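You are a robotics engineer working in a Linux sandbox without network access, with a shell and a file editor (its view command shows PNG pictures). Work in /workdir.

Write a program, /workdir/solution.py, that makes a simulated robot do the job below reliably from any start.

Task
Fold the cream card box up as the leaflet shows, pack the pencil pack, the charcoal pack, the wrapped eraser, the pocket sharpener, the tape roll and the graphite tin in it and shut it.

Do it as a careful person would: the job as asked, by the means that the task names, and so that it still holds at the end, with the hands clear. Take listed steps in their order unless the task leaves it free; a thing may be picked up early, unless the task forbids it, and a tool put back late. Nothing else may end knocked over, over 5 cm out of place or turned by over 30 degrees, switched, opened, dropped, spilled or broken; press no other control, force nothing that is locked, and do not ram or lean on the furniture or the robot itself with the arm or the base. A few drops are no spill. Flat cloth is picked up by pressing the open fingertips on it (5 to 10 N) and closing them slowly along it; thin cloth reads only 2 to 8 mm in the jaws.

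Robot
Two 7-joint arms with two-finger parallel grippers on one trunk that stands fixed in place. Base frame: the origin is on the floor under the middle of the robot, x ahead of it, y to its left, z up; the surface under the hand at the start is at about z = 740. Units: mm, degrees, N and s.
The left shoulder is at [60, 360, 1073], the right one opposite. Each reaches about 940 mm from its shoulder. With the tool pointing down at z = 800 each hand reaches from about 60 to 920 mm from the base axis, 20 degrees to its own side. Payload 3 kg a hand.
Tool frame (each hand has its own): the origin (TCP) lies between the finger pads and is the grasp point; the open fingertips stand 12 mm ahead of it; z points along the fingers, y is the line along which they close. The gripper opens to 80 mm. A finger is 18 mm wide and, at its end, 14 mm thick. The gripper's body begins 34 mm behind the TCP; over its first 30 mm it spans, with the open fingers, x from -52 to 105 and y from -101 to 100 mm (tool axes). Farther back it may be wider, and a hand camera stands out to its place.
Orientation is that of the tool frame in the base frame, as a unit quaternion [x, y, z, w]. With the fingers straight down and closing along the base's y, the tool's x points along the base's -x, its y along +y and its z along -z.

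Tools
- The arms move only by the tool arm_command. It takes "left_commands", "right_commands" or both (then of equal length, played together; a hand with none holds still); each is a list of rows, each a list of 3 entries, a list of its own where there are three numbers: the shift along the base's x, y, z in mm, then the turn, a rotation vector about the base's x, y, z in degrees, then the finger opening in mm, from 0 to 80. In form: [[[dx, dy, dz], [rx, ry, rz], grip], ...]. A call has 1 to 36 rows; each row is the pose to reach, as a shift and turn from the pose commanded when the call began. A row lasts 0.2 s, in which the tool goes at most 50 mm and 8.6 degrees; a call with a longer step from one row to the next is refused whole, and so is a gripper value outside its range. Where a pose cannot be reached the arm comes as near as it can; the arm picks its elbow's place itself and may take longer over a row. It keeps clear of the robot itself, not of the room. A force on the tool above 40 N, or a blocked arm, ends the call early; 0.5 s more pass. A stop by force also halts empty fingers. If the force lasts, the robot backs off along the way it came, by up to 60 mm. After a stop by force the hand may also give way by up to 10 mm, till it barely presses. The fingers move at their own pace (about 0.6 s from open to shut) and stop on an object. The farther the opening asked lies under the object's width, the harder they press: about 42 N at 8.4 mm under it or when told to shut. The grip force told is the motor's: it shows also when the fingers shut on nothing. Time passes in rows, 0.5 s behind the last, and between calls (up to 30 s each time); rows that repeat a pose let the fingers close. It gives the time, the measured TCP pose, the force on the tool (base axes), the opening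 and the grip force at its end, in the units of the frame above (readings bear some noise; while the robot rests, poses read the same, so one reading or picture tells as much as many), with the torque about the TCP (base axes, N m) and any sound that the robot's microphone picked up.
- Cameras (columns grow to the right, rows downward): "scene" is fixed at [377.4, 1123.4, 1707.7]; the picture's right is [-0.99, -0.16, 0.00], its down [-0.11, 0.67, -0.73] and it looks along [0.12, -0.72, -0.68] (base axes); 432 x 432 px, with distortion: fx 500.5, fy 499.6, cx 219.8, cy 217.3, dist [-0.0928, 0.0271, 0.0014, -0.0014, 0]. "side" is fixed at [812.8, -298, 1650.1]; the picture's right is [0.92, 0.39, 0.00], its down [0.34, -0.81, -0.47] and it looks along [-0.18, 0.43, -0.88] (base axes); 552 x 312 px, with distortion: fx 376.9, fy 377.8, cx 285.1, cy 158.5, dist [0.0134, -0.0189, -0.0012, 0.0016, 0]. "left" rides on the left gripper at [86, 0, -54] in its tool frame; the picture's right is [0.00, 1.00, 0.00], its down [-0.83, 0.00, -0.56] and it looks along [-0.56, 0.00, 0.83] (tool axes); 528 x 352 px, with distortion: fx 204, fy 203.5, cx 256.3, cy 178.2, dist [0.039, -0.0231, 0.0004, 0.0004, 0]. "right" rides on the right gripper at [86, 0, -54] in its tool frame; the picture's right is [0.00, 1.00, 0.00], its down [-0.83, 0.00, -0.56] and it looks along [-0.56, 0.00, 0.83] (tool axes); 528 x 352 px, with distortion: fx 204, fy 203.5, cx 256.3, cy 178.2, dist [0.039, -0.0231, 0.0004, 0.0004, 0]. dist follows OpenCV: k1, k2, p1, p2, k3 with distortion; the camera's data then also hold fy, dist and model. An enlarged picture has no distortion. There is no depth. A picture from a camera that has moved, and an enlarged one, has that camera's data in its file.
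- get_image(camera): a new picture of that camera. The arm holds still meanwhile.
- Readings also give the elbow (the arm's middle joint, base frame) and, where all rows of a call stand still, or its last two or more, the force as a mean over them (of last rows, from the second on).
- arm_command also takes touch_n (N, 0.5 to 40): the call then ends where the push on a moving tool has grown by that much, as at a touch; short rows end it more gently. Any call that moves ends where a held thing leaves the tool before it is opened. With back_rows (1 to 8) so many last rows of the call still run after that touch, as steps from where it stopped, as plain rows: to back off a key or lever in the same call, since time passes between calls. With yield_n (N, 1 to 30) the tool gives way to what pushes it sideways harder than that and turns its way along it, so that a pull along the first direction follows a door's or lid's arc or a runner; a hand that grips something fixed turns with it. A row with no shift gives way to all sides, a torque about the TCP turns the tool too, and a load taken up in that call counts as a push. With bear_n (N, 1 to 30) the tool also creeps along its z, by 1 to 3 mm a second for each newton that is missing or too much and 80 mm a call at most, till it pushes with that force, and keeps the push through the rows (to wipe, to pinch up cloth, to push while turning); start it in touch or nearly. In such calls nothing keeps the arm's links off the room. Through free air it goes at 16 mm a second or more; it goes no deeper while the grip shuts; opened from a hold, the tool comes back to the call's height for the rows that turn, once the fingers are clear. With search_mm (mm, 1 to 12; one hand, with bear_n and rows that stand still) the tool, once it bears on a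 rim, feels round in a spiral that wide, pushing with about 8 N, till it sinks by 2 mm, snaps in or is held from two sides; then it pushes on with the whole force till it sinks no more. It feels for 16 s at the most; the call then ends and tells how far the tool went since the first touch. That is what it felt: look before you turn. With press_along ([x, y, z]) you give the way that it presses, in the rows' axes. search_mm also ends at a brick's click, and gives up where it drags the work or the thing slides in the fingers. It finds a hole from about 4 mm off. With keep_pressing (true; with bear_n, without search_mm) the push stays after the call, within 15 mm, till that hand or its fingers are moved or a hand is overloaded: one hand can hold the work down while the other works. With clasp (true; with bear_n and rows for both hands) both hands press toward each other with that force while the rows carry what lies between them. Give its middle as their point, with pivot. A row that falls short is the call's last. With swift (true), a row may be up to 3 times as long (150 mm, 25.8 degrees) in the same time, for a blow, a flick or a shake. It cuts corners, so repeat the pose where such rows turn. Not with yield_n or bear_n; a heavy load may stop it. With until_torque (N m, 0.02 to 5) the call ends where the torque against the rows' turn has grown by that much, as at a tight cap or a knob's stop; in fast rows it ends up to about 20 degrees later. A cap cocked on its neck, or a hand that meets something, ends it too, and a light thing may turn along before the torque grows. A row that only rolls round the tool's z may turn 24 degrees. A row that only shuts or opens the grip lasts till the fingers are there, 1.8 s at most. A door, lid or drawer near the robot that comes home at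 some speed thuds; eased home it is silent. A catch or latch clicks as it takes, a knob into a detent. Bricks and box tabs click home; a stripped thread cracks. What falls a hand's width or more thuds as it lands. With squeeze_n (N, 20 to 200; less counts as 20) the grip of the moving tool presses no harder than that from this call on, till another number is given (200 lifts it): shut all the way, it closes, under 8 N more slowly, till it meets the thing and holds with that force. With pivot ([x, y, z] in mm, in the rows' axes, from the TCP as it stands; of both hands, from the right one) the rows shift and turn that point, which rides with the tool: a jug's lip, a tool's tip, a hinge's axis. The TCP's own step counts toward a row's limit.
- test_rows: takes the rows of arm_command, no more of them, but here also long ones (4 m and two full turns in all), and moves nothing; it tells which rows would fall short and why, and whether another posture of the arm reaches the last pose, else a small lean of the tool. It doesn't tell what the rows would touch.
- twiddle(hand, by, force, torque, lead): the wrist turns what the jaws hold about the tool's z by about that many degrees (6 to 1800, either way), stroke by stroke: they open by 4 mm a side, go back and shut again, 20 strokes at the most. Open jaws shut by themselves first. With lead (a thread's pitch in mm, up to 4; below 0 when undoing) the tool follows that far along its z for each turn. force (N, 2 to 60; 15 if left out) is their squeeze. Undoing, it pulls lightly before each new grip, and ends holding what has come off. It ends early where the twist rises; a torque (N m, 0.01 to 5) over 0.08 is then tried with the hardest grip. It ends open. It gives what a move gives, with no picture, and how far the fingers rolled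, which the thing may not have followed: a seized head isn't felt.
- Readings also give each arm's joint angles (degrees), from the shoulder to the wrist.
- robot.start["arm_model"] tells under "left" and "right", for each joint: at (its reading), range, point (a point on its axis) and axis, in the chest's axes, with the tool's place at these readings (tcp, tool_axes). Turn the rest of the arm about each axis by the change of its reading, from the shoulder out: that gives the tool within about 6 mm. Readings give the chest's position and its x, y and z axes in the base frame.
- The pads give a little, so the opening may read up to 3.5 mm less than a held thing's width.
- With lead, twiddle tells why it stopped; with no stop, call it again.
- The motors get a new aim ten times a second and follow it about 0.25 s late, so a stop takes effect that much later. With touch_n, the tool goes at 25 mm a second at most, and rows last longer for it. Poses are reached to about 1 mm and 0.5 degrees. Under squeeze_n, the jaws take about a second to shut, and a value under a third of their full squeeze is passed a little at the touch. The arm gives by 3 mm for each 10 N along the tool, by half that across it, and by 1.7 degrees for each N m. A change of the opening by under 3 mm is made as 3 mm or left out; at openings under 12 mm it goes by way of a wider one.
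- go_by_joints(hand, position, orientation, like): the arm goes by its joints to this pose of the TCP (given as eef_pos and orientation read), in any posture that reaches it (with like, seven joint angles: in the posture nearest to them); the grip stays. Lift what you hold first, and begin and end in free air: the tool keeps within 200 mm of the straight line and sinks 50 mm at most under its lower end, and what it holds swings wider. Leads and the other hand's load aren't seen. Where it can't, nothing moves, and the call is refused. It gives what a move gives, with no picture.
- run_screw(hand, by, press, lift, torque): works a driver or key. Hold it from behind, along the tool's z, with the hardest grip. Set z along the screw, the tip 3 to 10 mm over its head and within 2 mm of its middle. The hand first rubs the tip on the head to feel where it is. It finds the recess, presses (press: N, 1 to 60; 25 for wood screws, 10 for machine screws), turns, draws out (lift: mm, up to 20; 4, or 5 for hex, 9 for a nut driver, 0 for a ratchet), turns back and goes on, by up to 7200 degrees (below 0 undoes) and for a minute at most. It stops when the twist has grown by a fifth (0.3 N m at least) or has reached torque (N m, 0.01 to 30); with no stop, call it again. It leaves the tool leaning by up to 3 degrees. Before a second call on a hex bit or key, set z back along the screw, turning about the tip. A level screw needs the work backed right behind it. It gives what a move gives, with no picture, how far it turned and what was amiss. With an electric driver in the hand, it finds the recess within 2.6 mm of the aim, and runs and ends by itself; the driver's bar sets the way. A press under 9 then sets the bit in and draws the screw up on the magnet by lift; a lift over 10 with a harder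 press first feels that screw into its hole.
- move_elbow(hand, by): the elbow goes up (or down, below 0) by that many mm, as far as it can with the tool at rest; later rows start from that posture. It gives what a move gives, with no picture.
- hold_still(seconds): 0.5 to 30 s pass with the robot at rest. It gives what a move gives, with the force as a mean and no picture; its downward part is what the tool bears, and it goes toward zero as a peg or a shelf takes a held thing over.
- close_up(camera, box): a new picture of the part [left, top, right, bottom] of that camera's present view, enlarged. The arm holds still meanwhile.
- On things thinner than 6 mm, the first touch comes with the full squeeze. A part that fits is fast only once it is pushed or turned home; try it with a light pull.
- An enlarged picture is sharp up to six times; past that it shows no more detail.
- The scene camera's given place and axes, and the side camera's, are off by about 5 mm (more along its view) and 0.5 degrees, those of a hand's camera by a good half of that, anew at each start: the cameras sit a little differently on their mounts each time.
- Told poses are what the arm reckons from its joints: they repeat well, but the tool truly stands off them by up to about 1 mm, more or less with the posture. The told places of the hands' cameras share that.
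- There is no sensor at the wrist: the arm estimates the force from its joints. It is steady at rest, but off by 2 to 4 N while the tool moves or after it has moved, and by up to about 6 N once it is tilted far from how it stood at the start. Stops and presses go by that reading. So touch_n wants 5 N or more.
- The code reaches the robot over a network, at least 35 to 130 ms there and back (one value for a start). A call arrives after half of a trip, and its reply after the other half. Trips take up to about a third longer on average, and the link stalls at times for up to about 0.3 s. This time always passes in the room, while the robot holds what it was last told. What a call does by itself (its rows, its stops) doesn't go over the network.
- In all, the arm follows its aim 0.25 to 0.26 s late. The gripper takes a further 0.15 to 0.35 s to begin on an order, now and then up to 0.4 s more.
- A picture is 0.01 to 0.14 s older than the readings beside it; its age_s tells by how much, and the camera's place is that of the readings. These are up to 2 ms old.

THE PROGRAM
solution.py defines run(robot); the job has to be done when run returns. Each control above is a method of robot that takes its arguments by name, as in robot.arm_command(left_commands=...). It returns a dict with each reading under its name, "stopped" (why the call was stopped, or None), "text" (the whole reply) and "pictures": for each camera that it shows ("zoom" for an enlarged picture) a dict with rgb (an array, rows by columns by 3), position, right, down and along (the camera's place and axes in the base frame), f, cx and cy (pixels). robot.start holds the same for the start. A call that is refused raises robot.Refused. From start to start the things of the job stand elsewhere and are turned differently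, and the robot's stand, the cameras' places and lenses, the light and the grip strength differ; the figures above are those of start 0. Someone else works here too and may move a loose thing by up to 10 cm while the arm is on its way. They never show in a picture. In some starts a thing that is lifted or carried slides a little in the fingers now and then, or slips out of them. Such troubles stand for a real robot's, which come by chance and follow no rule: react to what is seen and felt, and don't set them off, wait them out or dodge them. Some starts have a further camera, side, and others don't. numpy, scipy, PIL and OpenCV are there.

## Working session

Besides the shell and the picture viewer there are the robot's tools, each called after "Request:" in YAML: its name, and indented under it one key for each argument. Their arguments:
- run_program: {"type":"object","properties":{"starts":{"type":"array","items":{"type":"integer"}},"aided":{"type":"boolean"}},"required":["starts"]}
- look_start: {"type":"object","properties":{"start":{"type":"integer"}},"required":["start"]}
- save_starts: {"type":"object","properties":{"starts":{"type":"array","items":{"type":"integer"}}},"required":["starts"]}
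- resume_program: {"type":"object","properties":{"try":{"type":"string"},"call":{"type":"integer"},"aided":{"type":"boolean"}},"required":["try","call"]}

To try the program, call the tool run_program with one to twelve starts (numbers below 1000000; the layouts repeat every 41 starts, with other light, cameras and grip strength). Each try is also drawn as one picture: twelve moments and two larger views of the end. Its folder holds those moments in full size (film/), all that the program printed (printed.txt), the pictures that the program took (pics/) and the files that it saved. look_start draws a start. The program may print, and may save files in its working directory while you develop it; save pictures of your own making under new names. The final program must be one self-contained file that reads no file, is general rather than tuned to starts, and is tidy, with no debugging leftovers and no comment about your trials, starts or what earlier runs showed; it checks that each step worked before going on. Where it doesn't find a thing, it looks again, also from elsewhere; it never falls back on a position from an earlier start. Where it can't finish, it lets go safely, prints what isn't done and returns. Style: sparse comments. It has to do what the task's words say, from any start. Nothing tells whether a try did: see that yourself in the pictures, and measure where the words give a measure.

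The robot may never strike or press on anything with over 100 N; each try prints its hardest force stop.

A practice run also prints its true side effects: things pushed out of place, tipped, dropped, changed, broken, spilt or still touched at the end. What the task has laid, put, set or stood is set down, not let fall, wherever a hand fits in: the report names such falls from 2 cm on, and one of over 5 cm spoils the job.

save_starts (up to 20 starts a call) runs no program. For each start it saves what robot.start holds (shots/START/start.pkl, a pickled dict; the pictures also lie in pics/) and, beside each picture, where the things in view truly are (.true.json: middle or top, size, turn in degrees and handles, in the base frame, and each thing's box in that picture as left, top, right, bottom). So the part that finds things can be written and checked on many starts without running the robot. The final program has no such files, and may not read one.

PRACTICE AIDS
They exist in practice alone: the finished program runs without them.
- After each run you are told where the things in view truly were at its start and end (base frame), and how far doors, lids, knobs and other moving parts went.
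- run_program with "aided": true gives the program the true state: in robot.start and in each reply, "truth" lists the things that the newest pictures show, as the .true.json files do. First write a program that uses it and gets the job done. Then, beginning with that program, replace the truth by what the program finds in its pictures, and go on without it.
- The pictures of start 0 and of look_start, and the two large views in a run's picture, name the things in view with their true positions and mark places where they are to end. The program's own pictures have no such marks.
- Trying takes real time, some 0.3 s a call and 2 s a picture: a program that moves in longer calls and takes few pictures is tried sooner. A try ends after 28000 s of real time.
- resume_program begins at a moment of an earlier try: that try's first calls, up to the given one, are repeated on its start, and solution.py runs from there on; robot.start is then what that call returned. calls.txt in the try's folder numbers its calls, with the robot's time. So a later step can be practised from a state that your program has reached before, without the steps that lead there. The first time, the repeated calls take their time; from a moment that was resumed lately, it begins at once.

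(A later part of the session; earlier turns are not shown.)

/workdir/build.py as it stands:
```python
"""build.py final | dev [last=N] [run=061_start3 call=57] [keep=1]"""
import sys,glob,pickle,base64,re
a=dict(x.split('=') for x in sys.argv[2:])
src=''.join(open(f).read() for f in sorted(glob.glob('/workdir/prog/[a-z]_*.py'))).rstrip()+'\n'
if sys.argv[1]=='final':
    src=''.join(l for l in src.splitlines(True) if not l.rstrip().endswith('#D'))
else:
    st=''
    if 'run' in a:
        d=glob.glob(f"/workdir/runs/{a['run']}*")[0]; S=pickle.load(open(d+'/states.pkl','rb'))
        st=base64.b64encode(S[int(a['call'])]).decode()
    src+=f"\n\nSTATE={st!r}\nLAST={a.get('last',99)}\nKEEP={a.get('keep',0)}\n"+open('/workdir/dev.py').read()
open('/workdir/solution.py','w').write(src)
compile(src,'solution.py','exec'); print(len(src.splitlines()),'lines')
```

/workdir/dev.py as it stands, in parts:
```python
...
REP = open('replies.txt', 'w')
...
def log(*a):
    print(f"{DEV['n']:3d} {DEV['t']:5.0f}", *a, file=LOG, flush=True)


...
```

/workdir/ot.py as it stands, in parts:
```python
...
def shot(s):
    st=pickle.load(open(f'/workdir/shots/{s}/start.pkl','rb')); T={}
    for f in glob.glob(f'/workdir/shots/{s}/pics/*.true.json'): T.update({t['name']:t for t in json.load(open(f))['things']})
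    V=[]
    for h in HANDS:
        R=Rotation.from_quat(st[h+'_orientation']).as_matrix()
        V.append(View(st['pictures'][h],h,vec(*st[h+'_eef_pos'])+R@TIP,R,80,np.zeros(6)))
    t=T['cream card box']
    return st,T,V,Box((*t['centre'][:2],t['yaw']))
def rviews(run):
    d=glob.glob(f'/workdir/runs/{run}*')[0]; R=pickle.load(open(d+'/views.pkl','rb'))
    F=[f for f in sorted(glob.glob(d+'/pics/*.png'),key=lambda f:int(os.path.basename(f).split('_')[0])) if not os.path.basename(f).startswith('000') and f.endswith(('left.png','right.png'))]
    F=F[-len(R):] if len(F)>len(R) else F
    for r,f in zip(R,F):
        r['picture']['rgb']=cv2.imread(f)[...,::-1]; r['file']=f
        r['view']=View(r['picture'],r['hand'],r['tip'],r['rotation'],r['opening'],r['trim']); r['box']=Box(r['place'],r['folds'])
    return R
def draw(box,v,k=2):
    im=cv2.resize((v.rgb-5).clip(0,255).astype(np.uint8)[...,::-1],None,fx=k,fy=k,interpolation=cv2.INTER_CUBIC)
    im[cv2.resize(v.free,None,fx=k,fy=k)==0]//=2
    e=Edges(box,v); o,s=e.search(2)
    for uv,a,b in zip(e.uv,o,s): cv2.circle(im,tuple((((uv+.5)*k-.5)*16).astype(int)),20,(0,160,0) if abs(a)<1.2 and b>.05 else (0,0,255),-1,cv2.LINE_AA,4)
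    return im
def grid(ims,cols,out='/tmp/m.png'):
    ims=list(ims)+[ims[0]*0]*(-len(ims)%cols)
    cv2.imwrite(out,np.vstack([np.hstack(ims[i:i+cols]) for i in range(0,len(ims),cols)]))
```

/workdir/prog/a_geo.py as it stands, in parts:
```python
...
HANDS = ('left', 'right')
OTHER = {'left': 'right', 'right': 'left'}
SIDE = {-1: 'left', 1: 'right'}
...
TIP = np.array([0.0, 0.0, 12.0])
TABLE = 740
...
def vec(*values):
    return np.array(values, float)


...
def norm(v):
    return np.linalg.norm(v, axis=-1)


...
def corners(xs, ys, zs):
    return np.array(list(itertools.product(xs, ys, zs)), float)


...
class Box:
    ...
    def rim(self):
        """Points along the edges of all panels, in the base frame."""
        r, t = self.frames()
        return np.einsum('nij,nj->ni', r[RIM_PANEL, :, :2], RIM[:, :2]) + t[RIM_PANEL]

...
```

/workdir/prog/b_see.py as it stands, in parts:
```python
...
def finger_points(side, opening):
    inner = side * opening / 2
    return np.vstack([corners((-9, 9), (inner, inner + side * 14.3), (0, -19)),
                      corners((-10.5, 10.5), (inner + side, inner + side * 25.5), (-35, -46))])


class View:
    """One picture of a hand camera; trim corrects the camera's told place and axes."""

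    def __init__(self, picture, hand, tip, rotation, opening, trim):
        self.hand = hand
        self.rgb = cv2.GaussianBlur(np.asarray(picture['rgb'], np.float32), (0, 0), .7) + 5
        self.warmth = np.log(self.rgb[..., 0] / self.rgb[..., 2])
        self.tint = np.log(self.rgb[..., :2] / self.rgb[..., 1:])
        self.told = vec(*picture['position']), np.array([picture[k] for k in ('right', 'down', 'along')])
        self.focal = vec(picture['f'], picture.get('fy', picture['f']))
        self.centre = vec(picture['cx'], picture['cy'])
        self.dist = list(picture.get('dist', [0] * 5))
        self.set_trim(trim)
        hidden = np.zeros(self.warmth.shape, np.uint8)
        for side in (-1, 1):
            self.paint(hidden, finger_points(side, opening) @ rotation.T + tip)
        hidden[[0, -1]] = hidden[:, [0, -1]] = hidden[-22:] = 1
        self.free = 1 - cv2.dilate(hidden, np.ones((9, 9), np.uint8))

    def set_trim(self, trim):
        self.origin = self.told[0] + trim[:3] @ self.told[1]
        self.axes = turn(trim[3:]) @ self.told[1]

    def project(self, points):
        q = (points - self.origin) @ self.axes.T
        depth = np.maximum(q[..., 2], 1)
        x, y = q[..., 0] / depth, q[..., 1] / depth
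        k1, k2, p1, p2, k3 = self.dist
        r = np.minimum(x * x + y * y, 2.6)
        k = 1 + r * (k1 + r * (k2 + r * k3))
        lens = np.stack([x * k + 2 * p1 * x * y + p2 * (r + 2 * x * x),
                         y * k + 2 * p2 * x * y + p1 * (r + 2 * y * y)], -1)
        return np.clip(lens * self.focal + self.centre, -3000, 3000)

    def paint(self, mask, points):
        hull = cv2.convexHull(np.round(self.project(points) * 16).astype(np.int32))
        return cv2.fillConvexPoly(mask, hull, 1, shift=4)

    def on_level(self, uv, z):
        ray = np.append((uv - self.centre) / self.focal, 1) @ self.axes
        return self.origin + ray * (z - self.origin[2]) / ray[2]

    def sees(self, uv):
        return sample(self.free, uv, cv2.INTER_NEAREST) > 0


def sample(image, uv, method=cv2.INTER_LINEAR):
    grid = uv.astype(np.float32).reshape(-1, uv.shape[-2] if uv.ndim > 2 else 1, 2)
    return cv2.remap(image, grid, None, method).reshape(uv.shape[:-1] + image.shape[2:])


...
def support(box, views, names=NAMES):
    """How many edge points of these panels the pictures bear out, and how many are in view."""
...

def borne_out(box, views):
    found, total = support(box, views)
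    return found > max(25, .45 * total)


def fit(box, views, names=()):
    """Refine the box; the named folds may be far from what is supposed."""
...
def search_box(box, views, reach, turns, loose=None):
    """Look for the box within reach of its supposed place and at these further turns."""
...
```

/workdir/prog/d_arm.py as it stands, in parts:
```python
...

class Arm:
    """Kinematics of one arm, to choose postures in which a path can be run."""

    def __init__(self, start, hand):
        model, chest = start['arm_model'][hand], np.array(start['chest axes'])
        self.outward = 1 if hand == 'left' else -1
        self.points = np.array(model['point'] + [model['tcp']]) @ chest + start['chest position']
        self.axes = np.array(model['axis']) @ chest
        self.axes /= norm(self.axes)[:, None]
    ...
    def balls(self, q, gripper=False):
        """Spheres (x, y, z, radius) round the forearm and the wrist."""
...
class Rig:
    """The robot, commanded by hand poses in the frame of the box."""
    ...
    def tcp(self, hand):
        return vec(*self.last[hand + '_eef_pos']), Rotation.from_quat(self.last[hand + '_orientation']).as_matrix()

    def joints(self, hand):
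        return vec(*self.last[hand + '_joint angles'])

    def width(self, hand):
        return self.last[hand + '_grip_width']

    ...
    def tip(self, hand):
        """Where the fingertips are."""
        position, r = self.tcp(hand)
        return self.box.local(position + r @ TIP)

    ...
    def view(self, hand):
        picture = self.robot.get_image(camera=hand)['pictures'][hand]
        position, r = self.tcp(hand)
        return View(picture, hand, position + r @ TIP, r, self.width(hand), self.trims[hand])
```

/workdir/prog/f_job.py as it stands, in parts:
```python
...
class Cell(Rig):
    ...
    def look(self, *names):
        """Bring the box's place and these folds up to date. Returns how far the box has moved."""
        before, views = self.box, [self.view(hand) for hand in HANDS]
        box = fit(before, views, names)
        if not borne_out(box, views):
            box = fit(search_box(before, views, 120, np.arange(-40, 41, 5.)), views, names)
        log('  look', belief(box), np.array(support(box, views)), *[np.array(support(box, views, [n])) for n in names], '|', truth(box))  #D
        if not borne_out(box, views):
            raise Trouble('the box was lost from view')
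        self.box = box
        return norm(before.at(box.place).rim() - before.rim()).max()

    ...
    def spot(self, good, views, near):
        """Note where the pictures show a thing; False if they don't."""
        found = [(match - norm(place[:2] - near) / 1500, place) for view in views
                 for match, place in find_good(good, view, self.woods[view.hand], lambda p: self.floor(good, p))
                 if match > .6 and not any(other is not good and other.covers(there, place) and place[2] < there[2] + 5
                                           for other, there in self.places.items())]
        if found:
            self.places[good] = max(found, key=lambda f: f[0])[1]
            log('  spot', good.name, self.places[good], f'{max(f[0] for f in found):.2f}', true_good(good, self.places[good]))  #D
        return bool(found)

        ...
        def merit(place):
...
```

View /tmp/m.png

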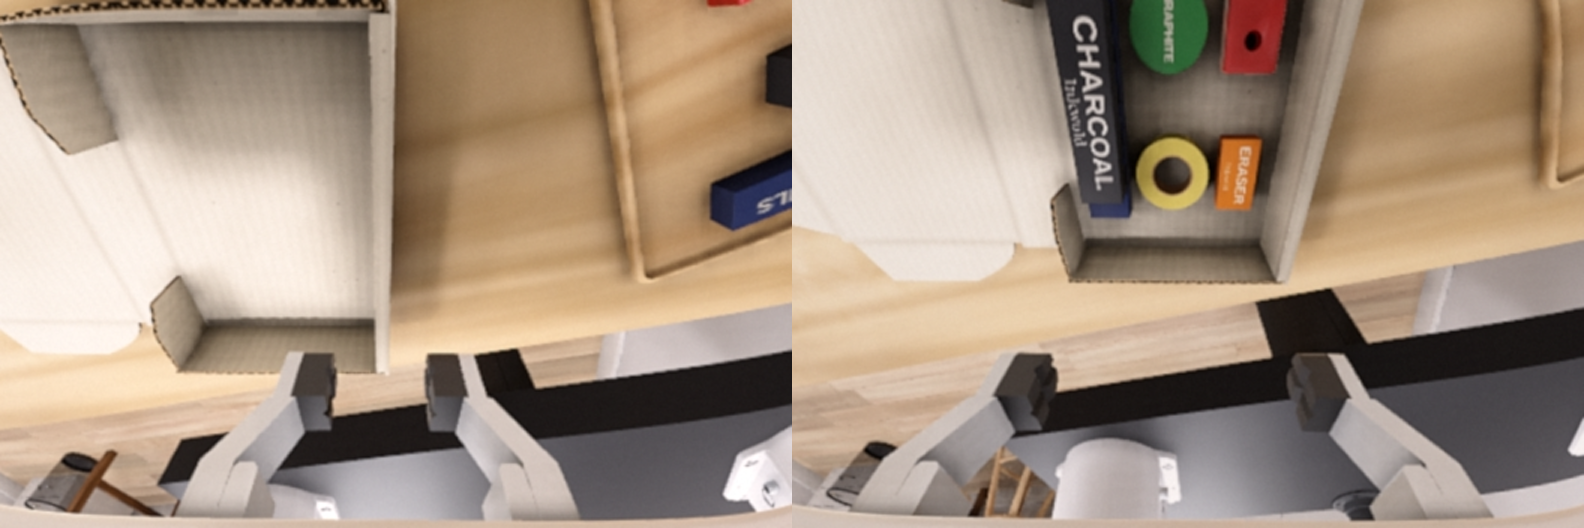

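```bash
cd /workdir; sed -i "s|d=glob.glob(f'/workdir/runs/{run}\*')\[0\]|d=sorted(glob.glob(f'/workdir/runs/{run}*'))[0]|" ot.py; sed -i "s|d=glob.glob(f\"/workdir/runs/{a\['run'\]}\*\")\[0\]|d=sorted(glob.glob(f\"/workdir/runs/{a['run']}*\"))[0]|" build.py; grep -c sorted ot.py build.py
python3 - <<'EOF'
from ot import *
R=rviews('059_start2')
sel=[r for r in R if r['n'] in (48,49,61,62,93,94)]
nxt=lambda r:[q for q in R if q['n']>r['n']+1][0]['box']
B={48:nxt(sel[1]),49:nxt(sel[1]),61:sel[2]['box'],62:sel[2]['box'],93:sel[4]['box'],94:sel[4]['box']}
grid([cv2.resize(draw(B[r['n']],r['view']),None,fx=.75,fy=.75,interpolation=cv2.INTER_AREA) for r in sel],2)
EOF
```

```text
ot.py:3
build.py:2
```

View /tmp/m.png

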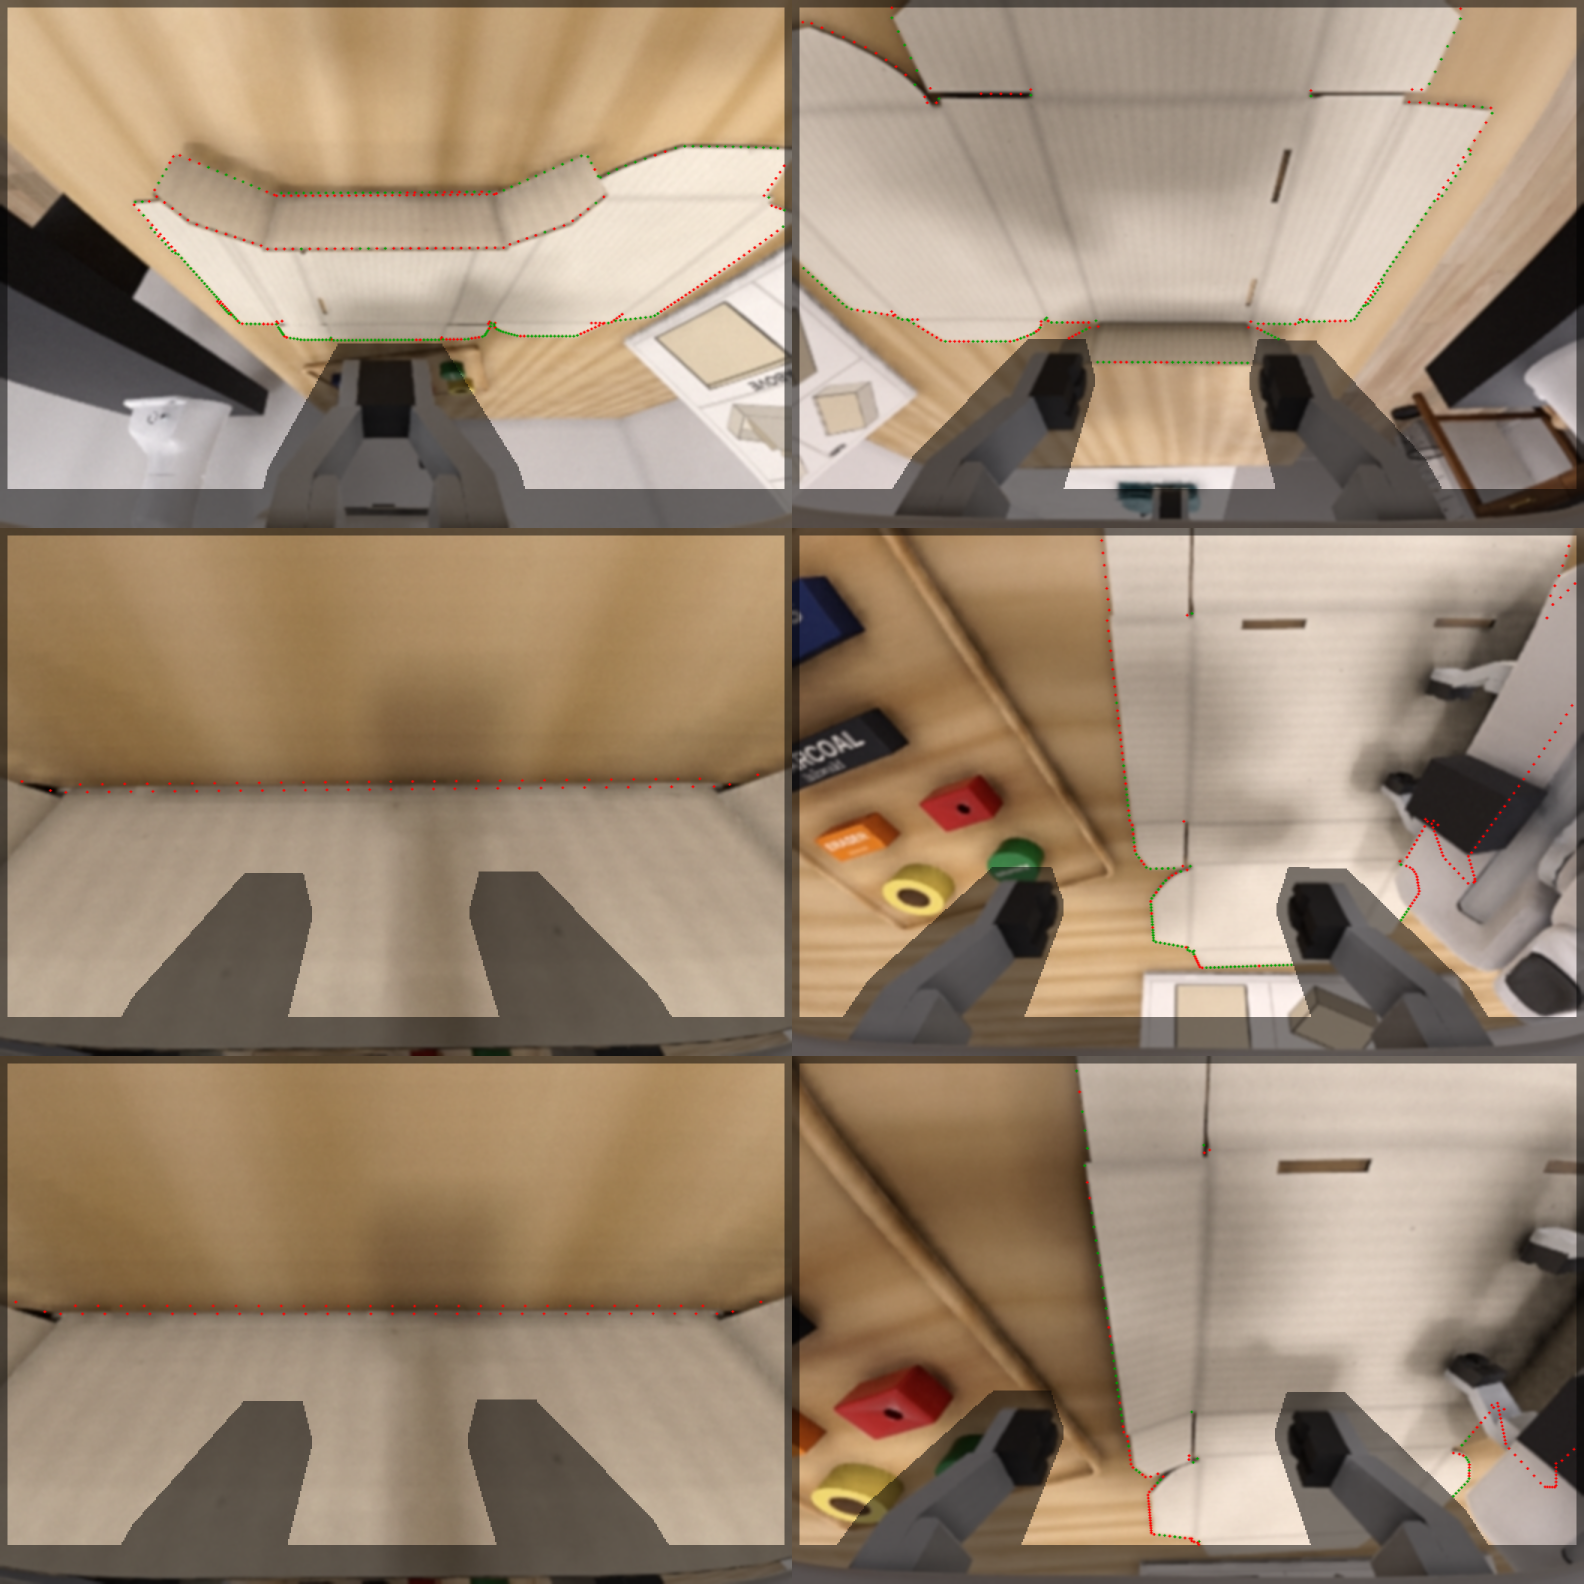

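```bash
cd /workdir; python3 - <<'EOF'
def sub(f,a,b,n=1):
    s=open(f).read(); assert s.count(a)>=1,(f,a); open(f,'w').write(s.replace(a,b,n))
s=open('prog/b_see.py').read()
a=s.index('class View:'); b=s.index('    def set_trim')
s=s[:a]+'''class View:
    """One picture; trim corrects the camera's told place and axes."""

    def __init__(self, picture, hand=None, trim=np.zeros(6)):
        self.hand = hand
        self.rgb = cv2.GaussianBlur(np.asarray(picture['rgb'], np.float32), (0, 0), .7) + 5
        self.warmth = np.log(self.rgb[..., 0] / self.rgb[..., 2])
        self.tint = np.log(self.rgb[..., :2] / self.rgb[..., 1:])
        self.told = vec(*picture['position']), np.array([picture[k] for k in ('right', 'down', 'along')])
        self.focal = vec(picture['f'], picture.get('fy', picture['f']))
        self.centre = vec(picture['cx'], picture['cy'])
        self.dist = list(picture.get('dist', [0] * 5))
        self.set_trim(trim)
        self.free = np.zeros(self.warmth.shape, np.uint8)
        self.free[5:-26, 5:-5] = 1

    def hide(self, points):
        """Leave out what lies behind the hull of these points."""
        points = points[(points - self.origin) @ self.axes[2] > 5]
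        if len(points):
            hull = cv2.convexHull(np.round(self.project(points)).astype(np.int32))
            cv2.fillConvexPoly(self.free, hull, 0)
            cv2.polylines(self.free, [hull], True, 0, 9)

'''+s[b:]
a=s.index('    def paint('); b=s.index('    def on_level')
s=s[:a]+s[b:]
open('prog/b_see.py','w').write(s)
sub('prog/b_see.py','''def borne_out(box, views):
    found, total = support(box, views)
    return found > max(25, .45 * total)''','''def borne_out(box, views, share=.33):
    found, total = support(box, views)
    return found > max(25, share * total)''')
sub('prog/d_arm.py','''        picture = self.robot.get_image(camera=hand)['pictures'][hand]
        position, r = self.tcp(hand)
        return View(picture, hand, position + r @ TIP, r, self.width(hand), self.trims[hand])
''','''        view = View(self.robot.get_image(camera=hand)['pictures'][hand], hand, self.trims[hand])
        for gripper, side in itertools.product(HANDS, SIDE):
            position, r = self.tcp(gripper)
            view.hide((finger_points(side, self.width(gripper)) + TIP) @ r.T + position)
        for ball in self.arms[OTHER[hand]].balls(self.joints(OTHER[hand]), gripper=True):
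            view.hide(ball[:3] + ball[3] * BALL)
        return view
''')
sub('prog/d_arm.py','''class Arm:''','''BALL = np.vstack([corners(*[(-.62, .62)] * 3), 1.07 * np.eye(3), -1.07 * np.eye(3)])


class Arm:''')
sub('prog/f_job.py','''        before, views = self.box, [self.view(hand) for hand in HANDS]
        box = fit(before, views, names)
        if not borne_out(box, views):
            box = fit(search_box(before, views, 120, np.arange(-40, 41, 5.)), views, names)
''','''        before, views = self.box, [self.view(hand) for hand in HANDS if self.tip(hand)[2] > 50]
        box = fit(before, views, names)
        if not borne_out(box, views, .55):
            moved = fit(search_box(before, views, 120, np.arange(-40, 41, 5.)), views, names)
            box = moved if merit(moved, views) > merit(box, views) + 10 else box
''')
# ot loader
sub('ot.py',"V.append(View(st['pictures'][h],h,vec(*st[h+'_eef_pos'])+R@TIP,R,80,np.zeros(6)))","V.append(View(st['pictures'][h],h))\n        for k in SIDE: V[-1].hide((finger_points(k,80)+TIP)@R.T+st[h+'_eef_pos'])")
sub('ot.py',"r['view']=View(r['picture'],r['hand'],r['tip'],r['rotation'],r['opening'],r['trim']); r['box']=Box(r['place'],r['folds'])",
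"""r['box']=Box(r['place'],r['folds'])
        class Fake:
            start=ST
            def get_image(s,camera): return {'pictures':{camera:r['picture']}}
        rig=Rig(Fake()); rig.last=REP[r['n']-1] if 'left_eef_pos' in REP.get(r['n']-1,{}) else REP[max(k for k in REP if k<r['n'] and 'left_eef_pos' in REP[k])]
        rig.trims[r['hand']]=r['trim']; r['view']=rig.view(r['hand']); r['tipz']=r['tip'][2]-740
        t=r['truth'].get('cream card box')
        if t: r['true']=Box((*t['centre'][:2],t['yaw']),{k[15:].replace('lid wing','wing').replace('lid flap','flap'):v['now'] for k,v in r['truth'].items() if 'now' in v})""")
sub('ot.py',"    for r,f in zip(R,F):","    REP={}\n    for l in open(d+'/replies.txt'):\n        j=json.loads(l); REP[j['n']]=j\n    ST=shot(int(d.split('start')[-1])%41%40)[0]\n    for r,f in zip(R,F):")
EOF
python3 - <<'EOF'
from ot import *
XS,YS=np.arange(150,560,5.),np.arange(-400,600,10.)
ims=[];E=[]
for s in range(40):
    st,T,V,box=shot(s); v=View(st['pictures']['scene'])
    uv=v.project(corners(XS,YS,[TABLE]).reshape(len(XS),-1,3)); seen=v.sees(uv)
    c=sample(np.log(v.rgb),uv); w=sample(v.warmth,uv)
    step=np.minimum(norm(c[2:]-c[:-2]),.15)*(seen[2:]&seen[:-2])
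    sc=step.mean(1)
    ww=np.median(w[:,:],1)
    e=XS[1:-1][sc.argmax()]; E.append((s,int(e),int(box.rim()[:,0].min())))
    if s%4==0 or s in (2,10,25):
        im=np.exp(c).clip(0,255).astype(np.uint8)[::-1,::-1,::-1]; im=cv2.resize(im,None,fx=4,fy=2); y=int((XS[-1]-e)/5*2+1); im[y,:30]=(0,0,255); cv2.putText(im,f'{s} {e}',(40,15),0,.5,(255,0,0)); ims.append(im)
print(E); grid(ims,3)
EOF
```

```text
[(0, 330, 314), (1, 365, 359), (2, 315, 357), (3, 340, 383), (4, 275, 281), (5, 275, 287), (6, 375, 329), (7, 170, 392), (8, 455, 340), (9, 545, 284), (10, 175, 225), (11, 370, 480), (12, 175, 221), (13, 175, 363), (14, 275, 224), (15, 360, 353), (16, 375, 476), (17, 370, 387), (18, 330, 349), (19, 210, 258), (20, 440, 448), (21, 380, 384), (22, 460, 487), (23, 325, 443), (24, 380, 495), (25, 180, 332), (26, 265, 297), (27, 160, 417), (28, 270, 373), (29, 285, 366), (30, 220, 278), (31, 375, 398), (32, 285, 302), (33, 320, 404), (34, 300, 281), (35, 165, 355), (36, 280, 321), (37, 215, 318), (38, 325, 324), (39, 170, 280)]
```

View /tmp/m.png

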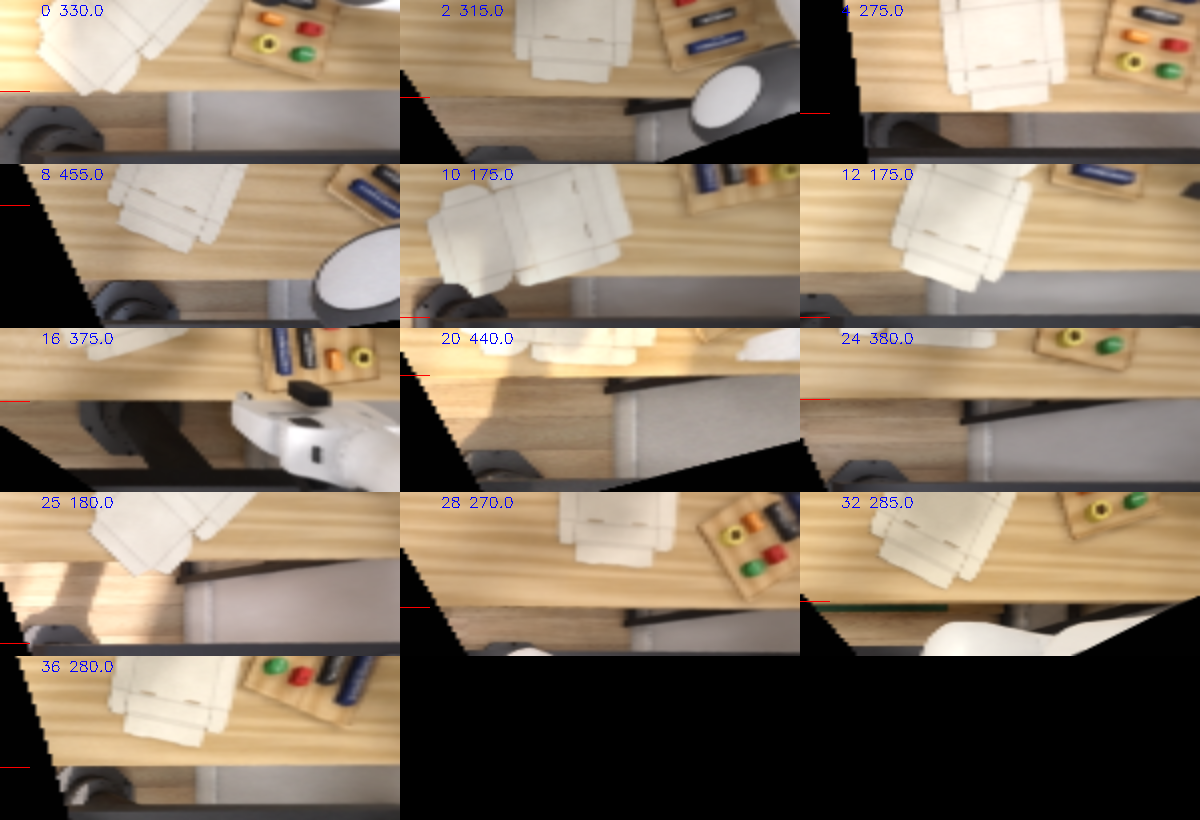

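```bash
cd /workdir; python3 - <<'EOF'
from ot import *
ims=[];E=[]
for s in range(40):
    st,T,V,box=shot(s); v=View(st['pictures']['scene'])
    XS,YS=np.arange(200,500,5.),np.arange(-400,600,10.)
    uv=v.project(corners(XS,YS,[TABLE]).reshape(len(XS),-1,3)); seen=v.sees(uv)
    c=sample(np.log(v.rgb),uv); w=sample(v.tint[...,1],uv)
    sc=(np.clip(w[3:]-w[:-3],-.06,.06)*(seen[3:]&seen[:-3])).sum(1)
    e=XS[sc.argmax()]+7; o=np.where(abs(XS[:-3]+7-e)>25,sc,0).max(); E.append((s,int(e),round(float(sc.max()),1),round(float(o),1)))
    im=np.exp(c).clip(0,255).astype(np.uint8)[::-1,::-1,::-1]; im=cv2.resize(im,None,fx=2.4,fy=1.5); y=int((XS[-1]-e)/5*1.5+1); im[y,:30]=(0,0,255); cv2.putText(im,f'{s}',(40,15),0,.5,(255,0,0)); ims.append(im)
print(E); grid(ims,5)
EOF
```

```text
[(0, 322, 4.7, 1.7), (1, 357, 5.8, 2.2), (2, 307, 3.5, 1.9), (3, 367, 3.1, 1.3), (4, 267, 4.7, 1.6), (5, 267, 3.8, 1.9), (6, 372, 3.1, 1.7), (7, 417, 4.7, 0.9), (8, 267, 3.2, 1.5), (9, 247, 2.9, 2.9), (10, 277, 3.7, 1.8), (11, 362, 4.7, 1.9), (12, 282, 4.3, 2.3), (13, 382, 3.8, 2.0), (14, 482, 2.7, 2.5), (15, 272, 3.2, 2.0), (16, 367, 3.8, 1.6), (17, 367, 5.7, 2.3), (18, 322, 5.2, 1.5), (19, 212, 5.1, 2.0), (20, 432, 4.0, 1.1), (21, 382, 4.6, 1.1), (22, 367, 2.9, 2.5), (23, 317, 5.0, 1.3), (24, 372, 5.9, 2.1), (25, 382, 4.0, 1.5), (26, 257, 4.3, 2.5), (27, 357, 3.7, 1.1), (28, 262, 4.9, 1.5), (29, 277, 4.6, 1.9), (30, 247, 2.5, 2.4), (31, 372, 4.7, 1.1), (32, 252, 3.5, 2.2), (33, 307, 4.1, 2.7), (34, 292, 4.8, 4.1), (35, 407, 2.6, 1.1), (36, 282, 4.6, 2.3), (37, 207, 4.9, 1.4), (38, 312, 3.0, 2.3), (39, 442, 2.4, 2.1)]
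```

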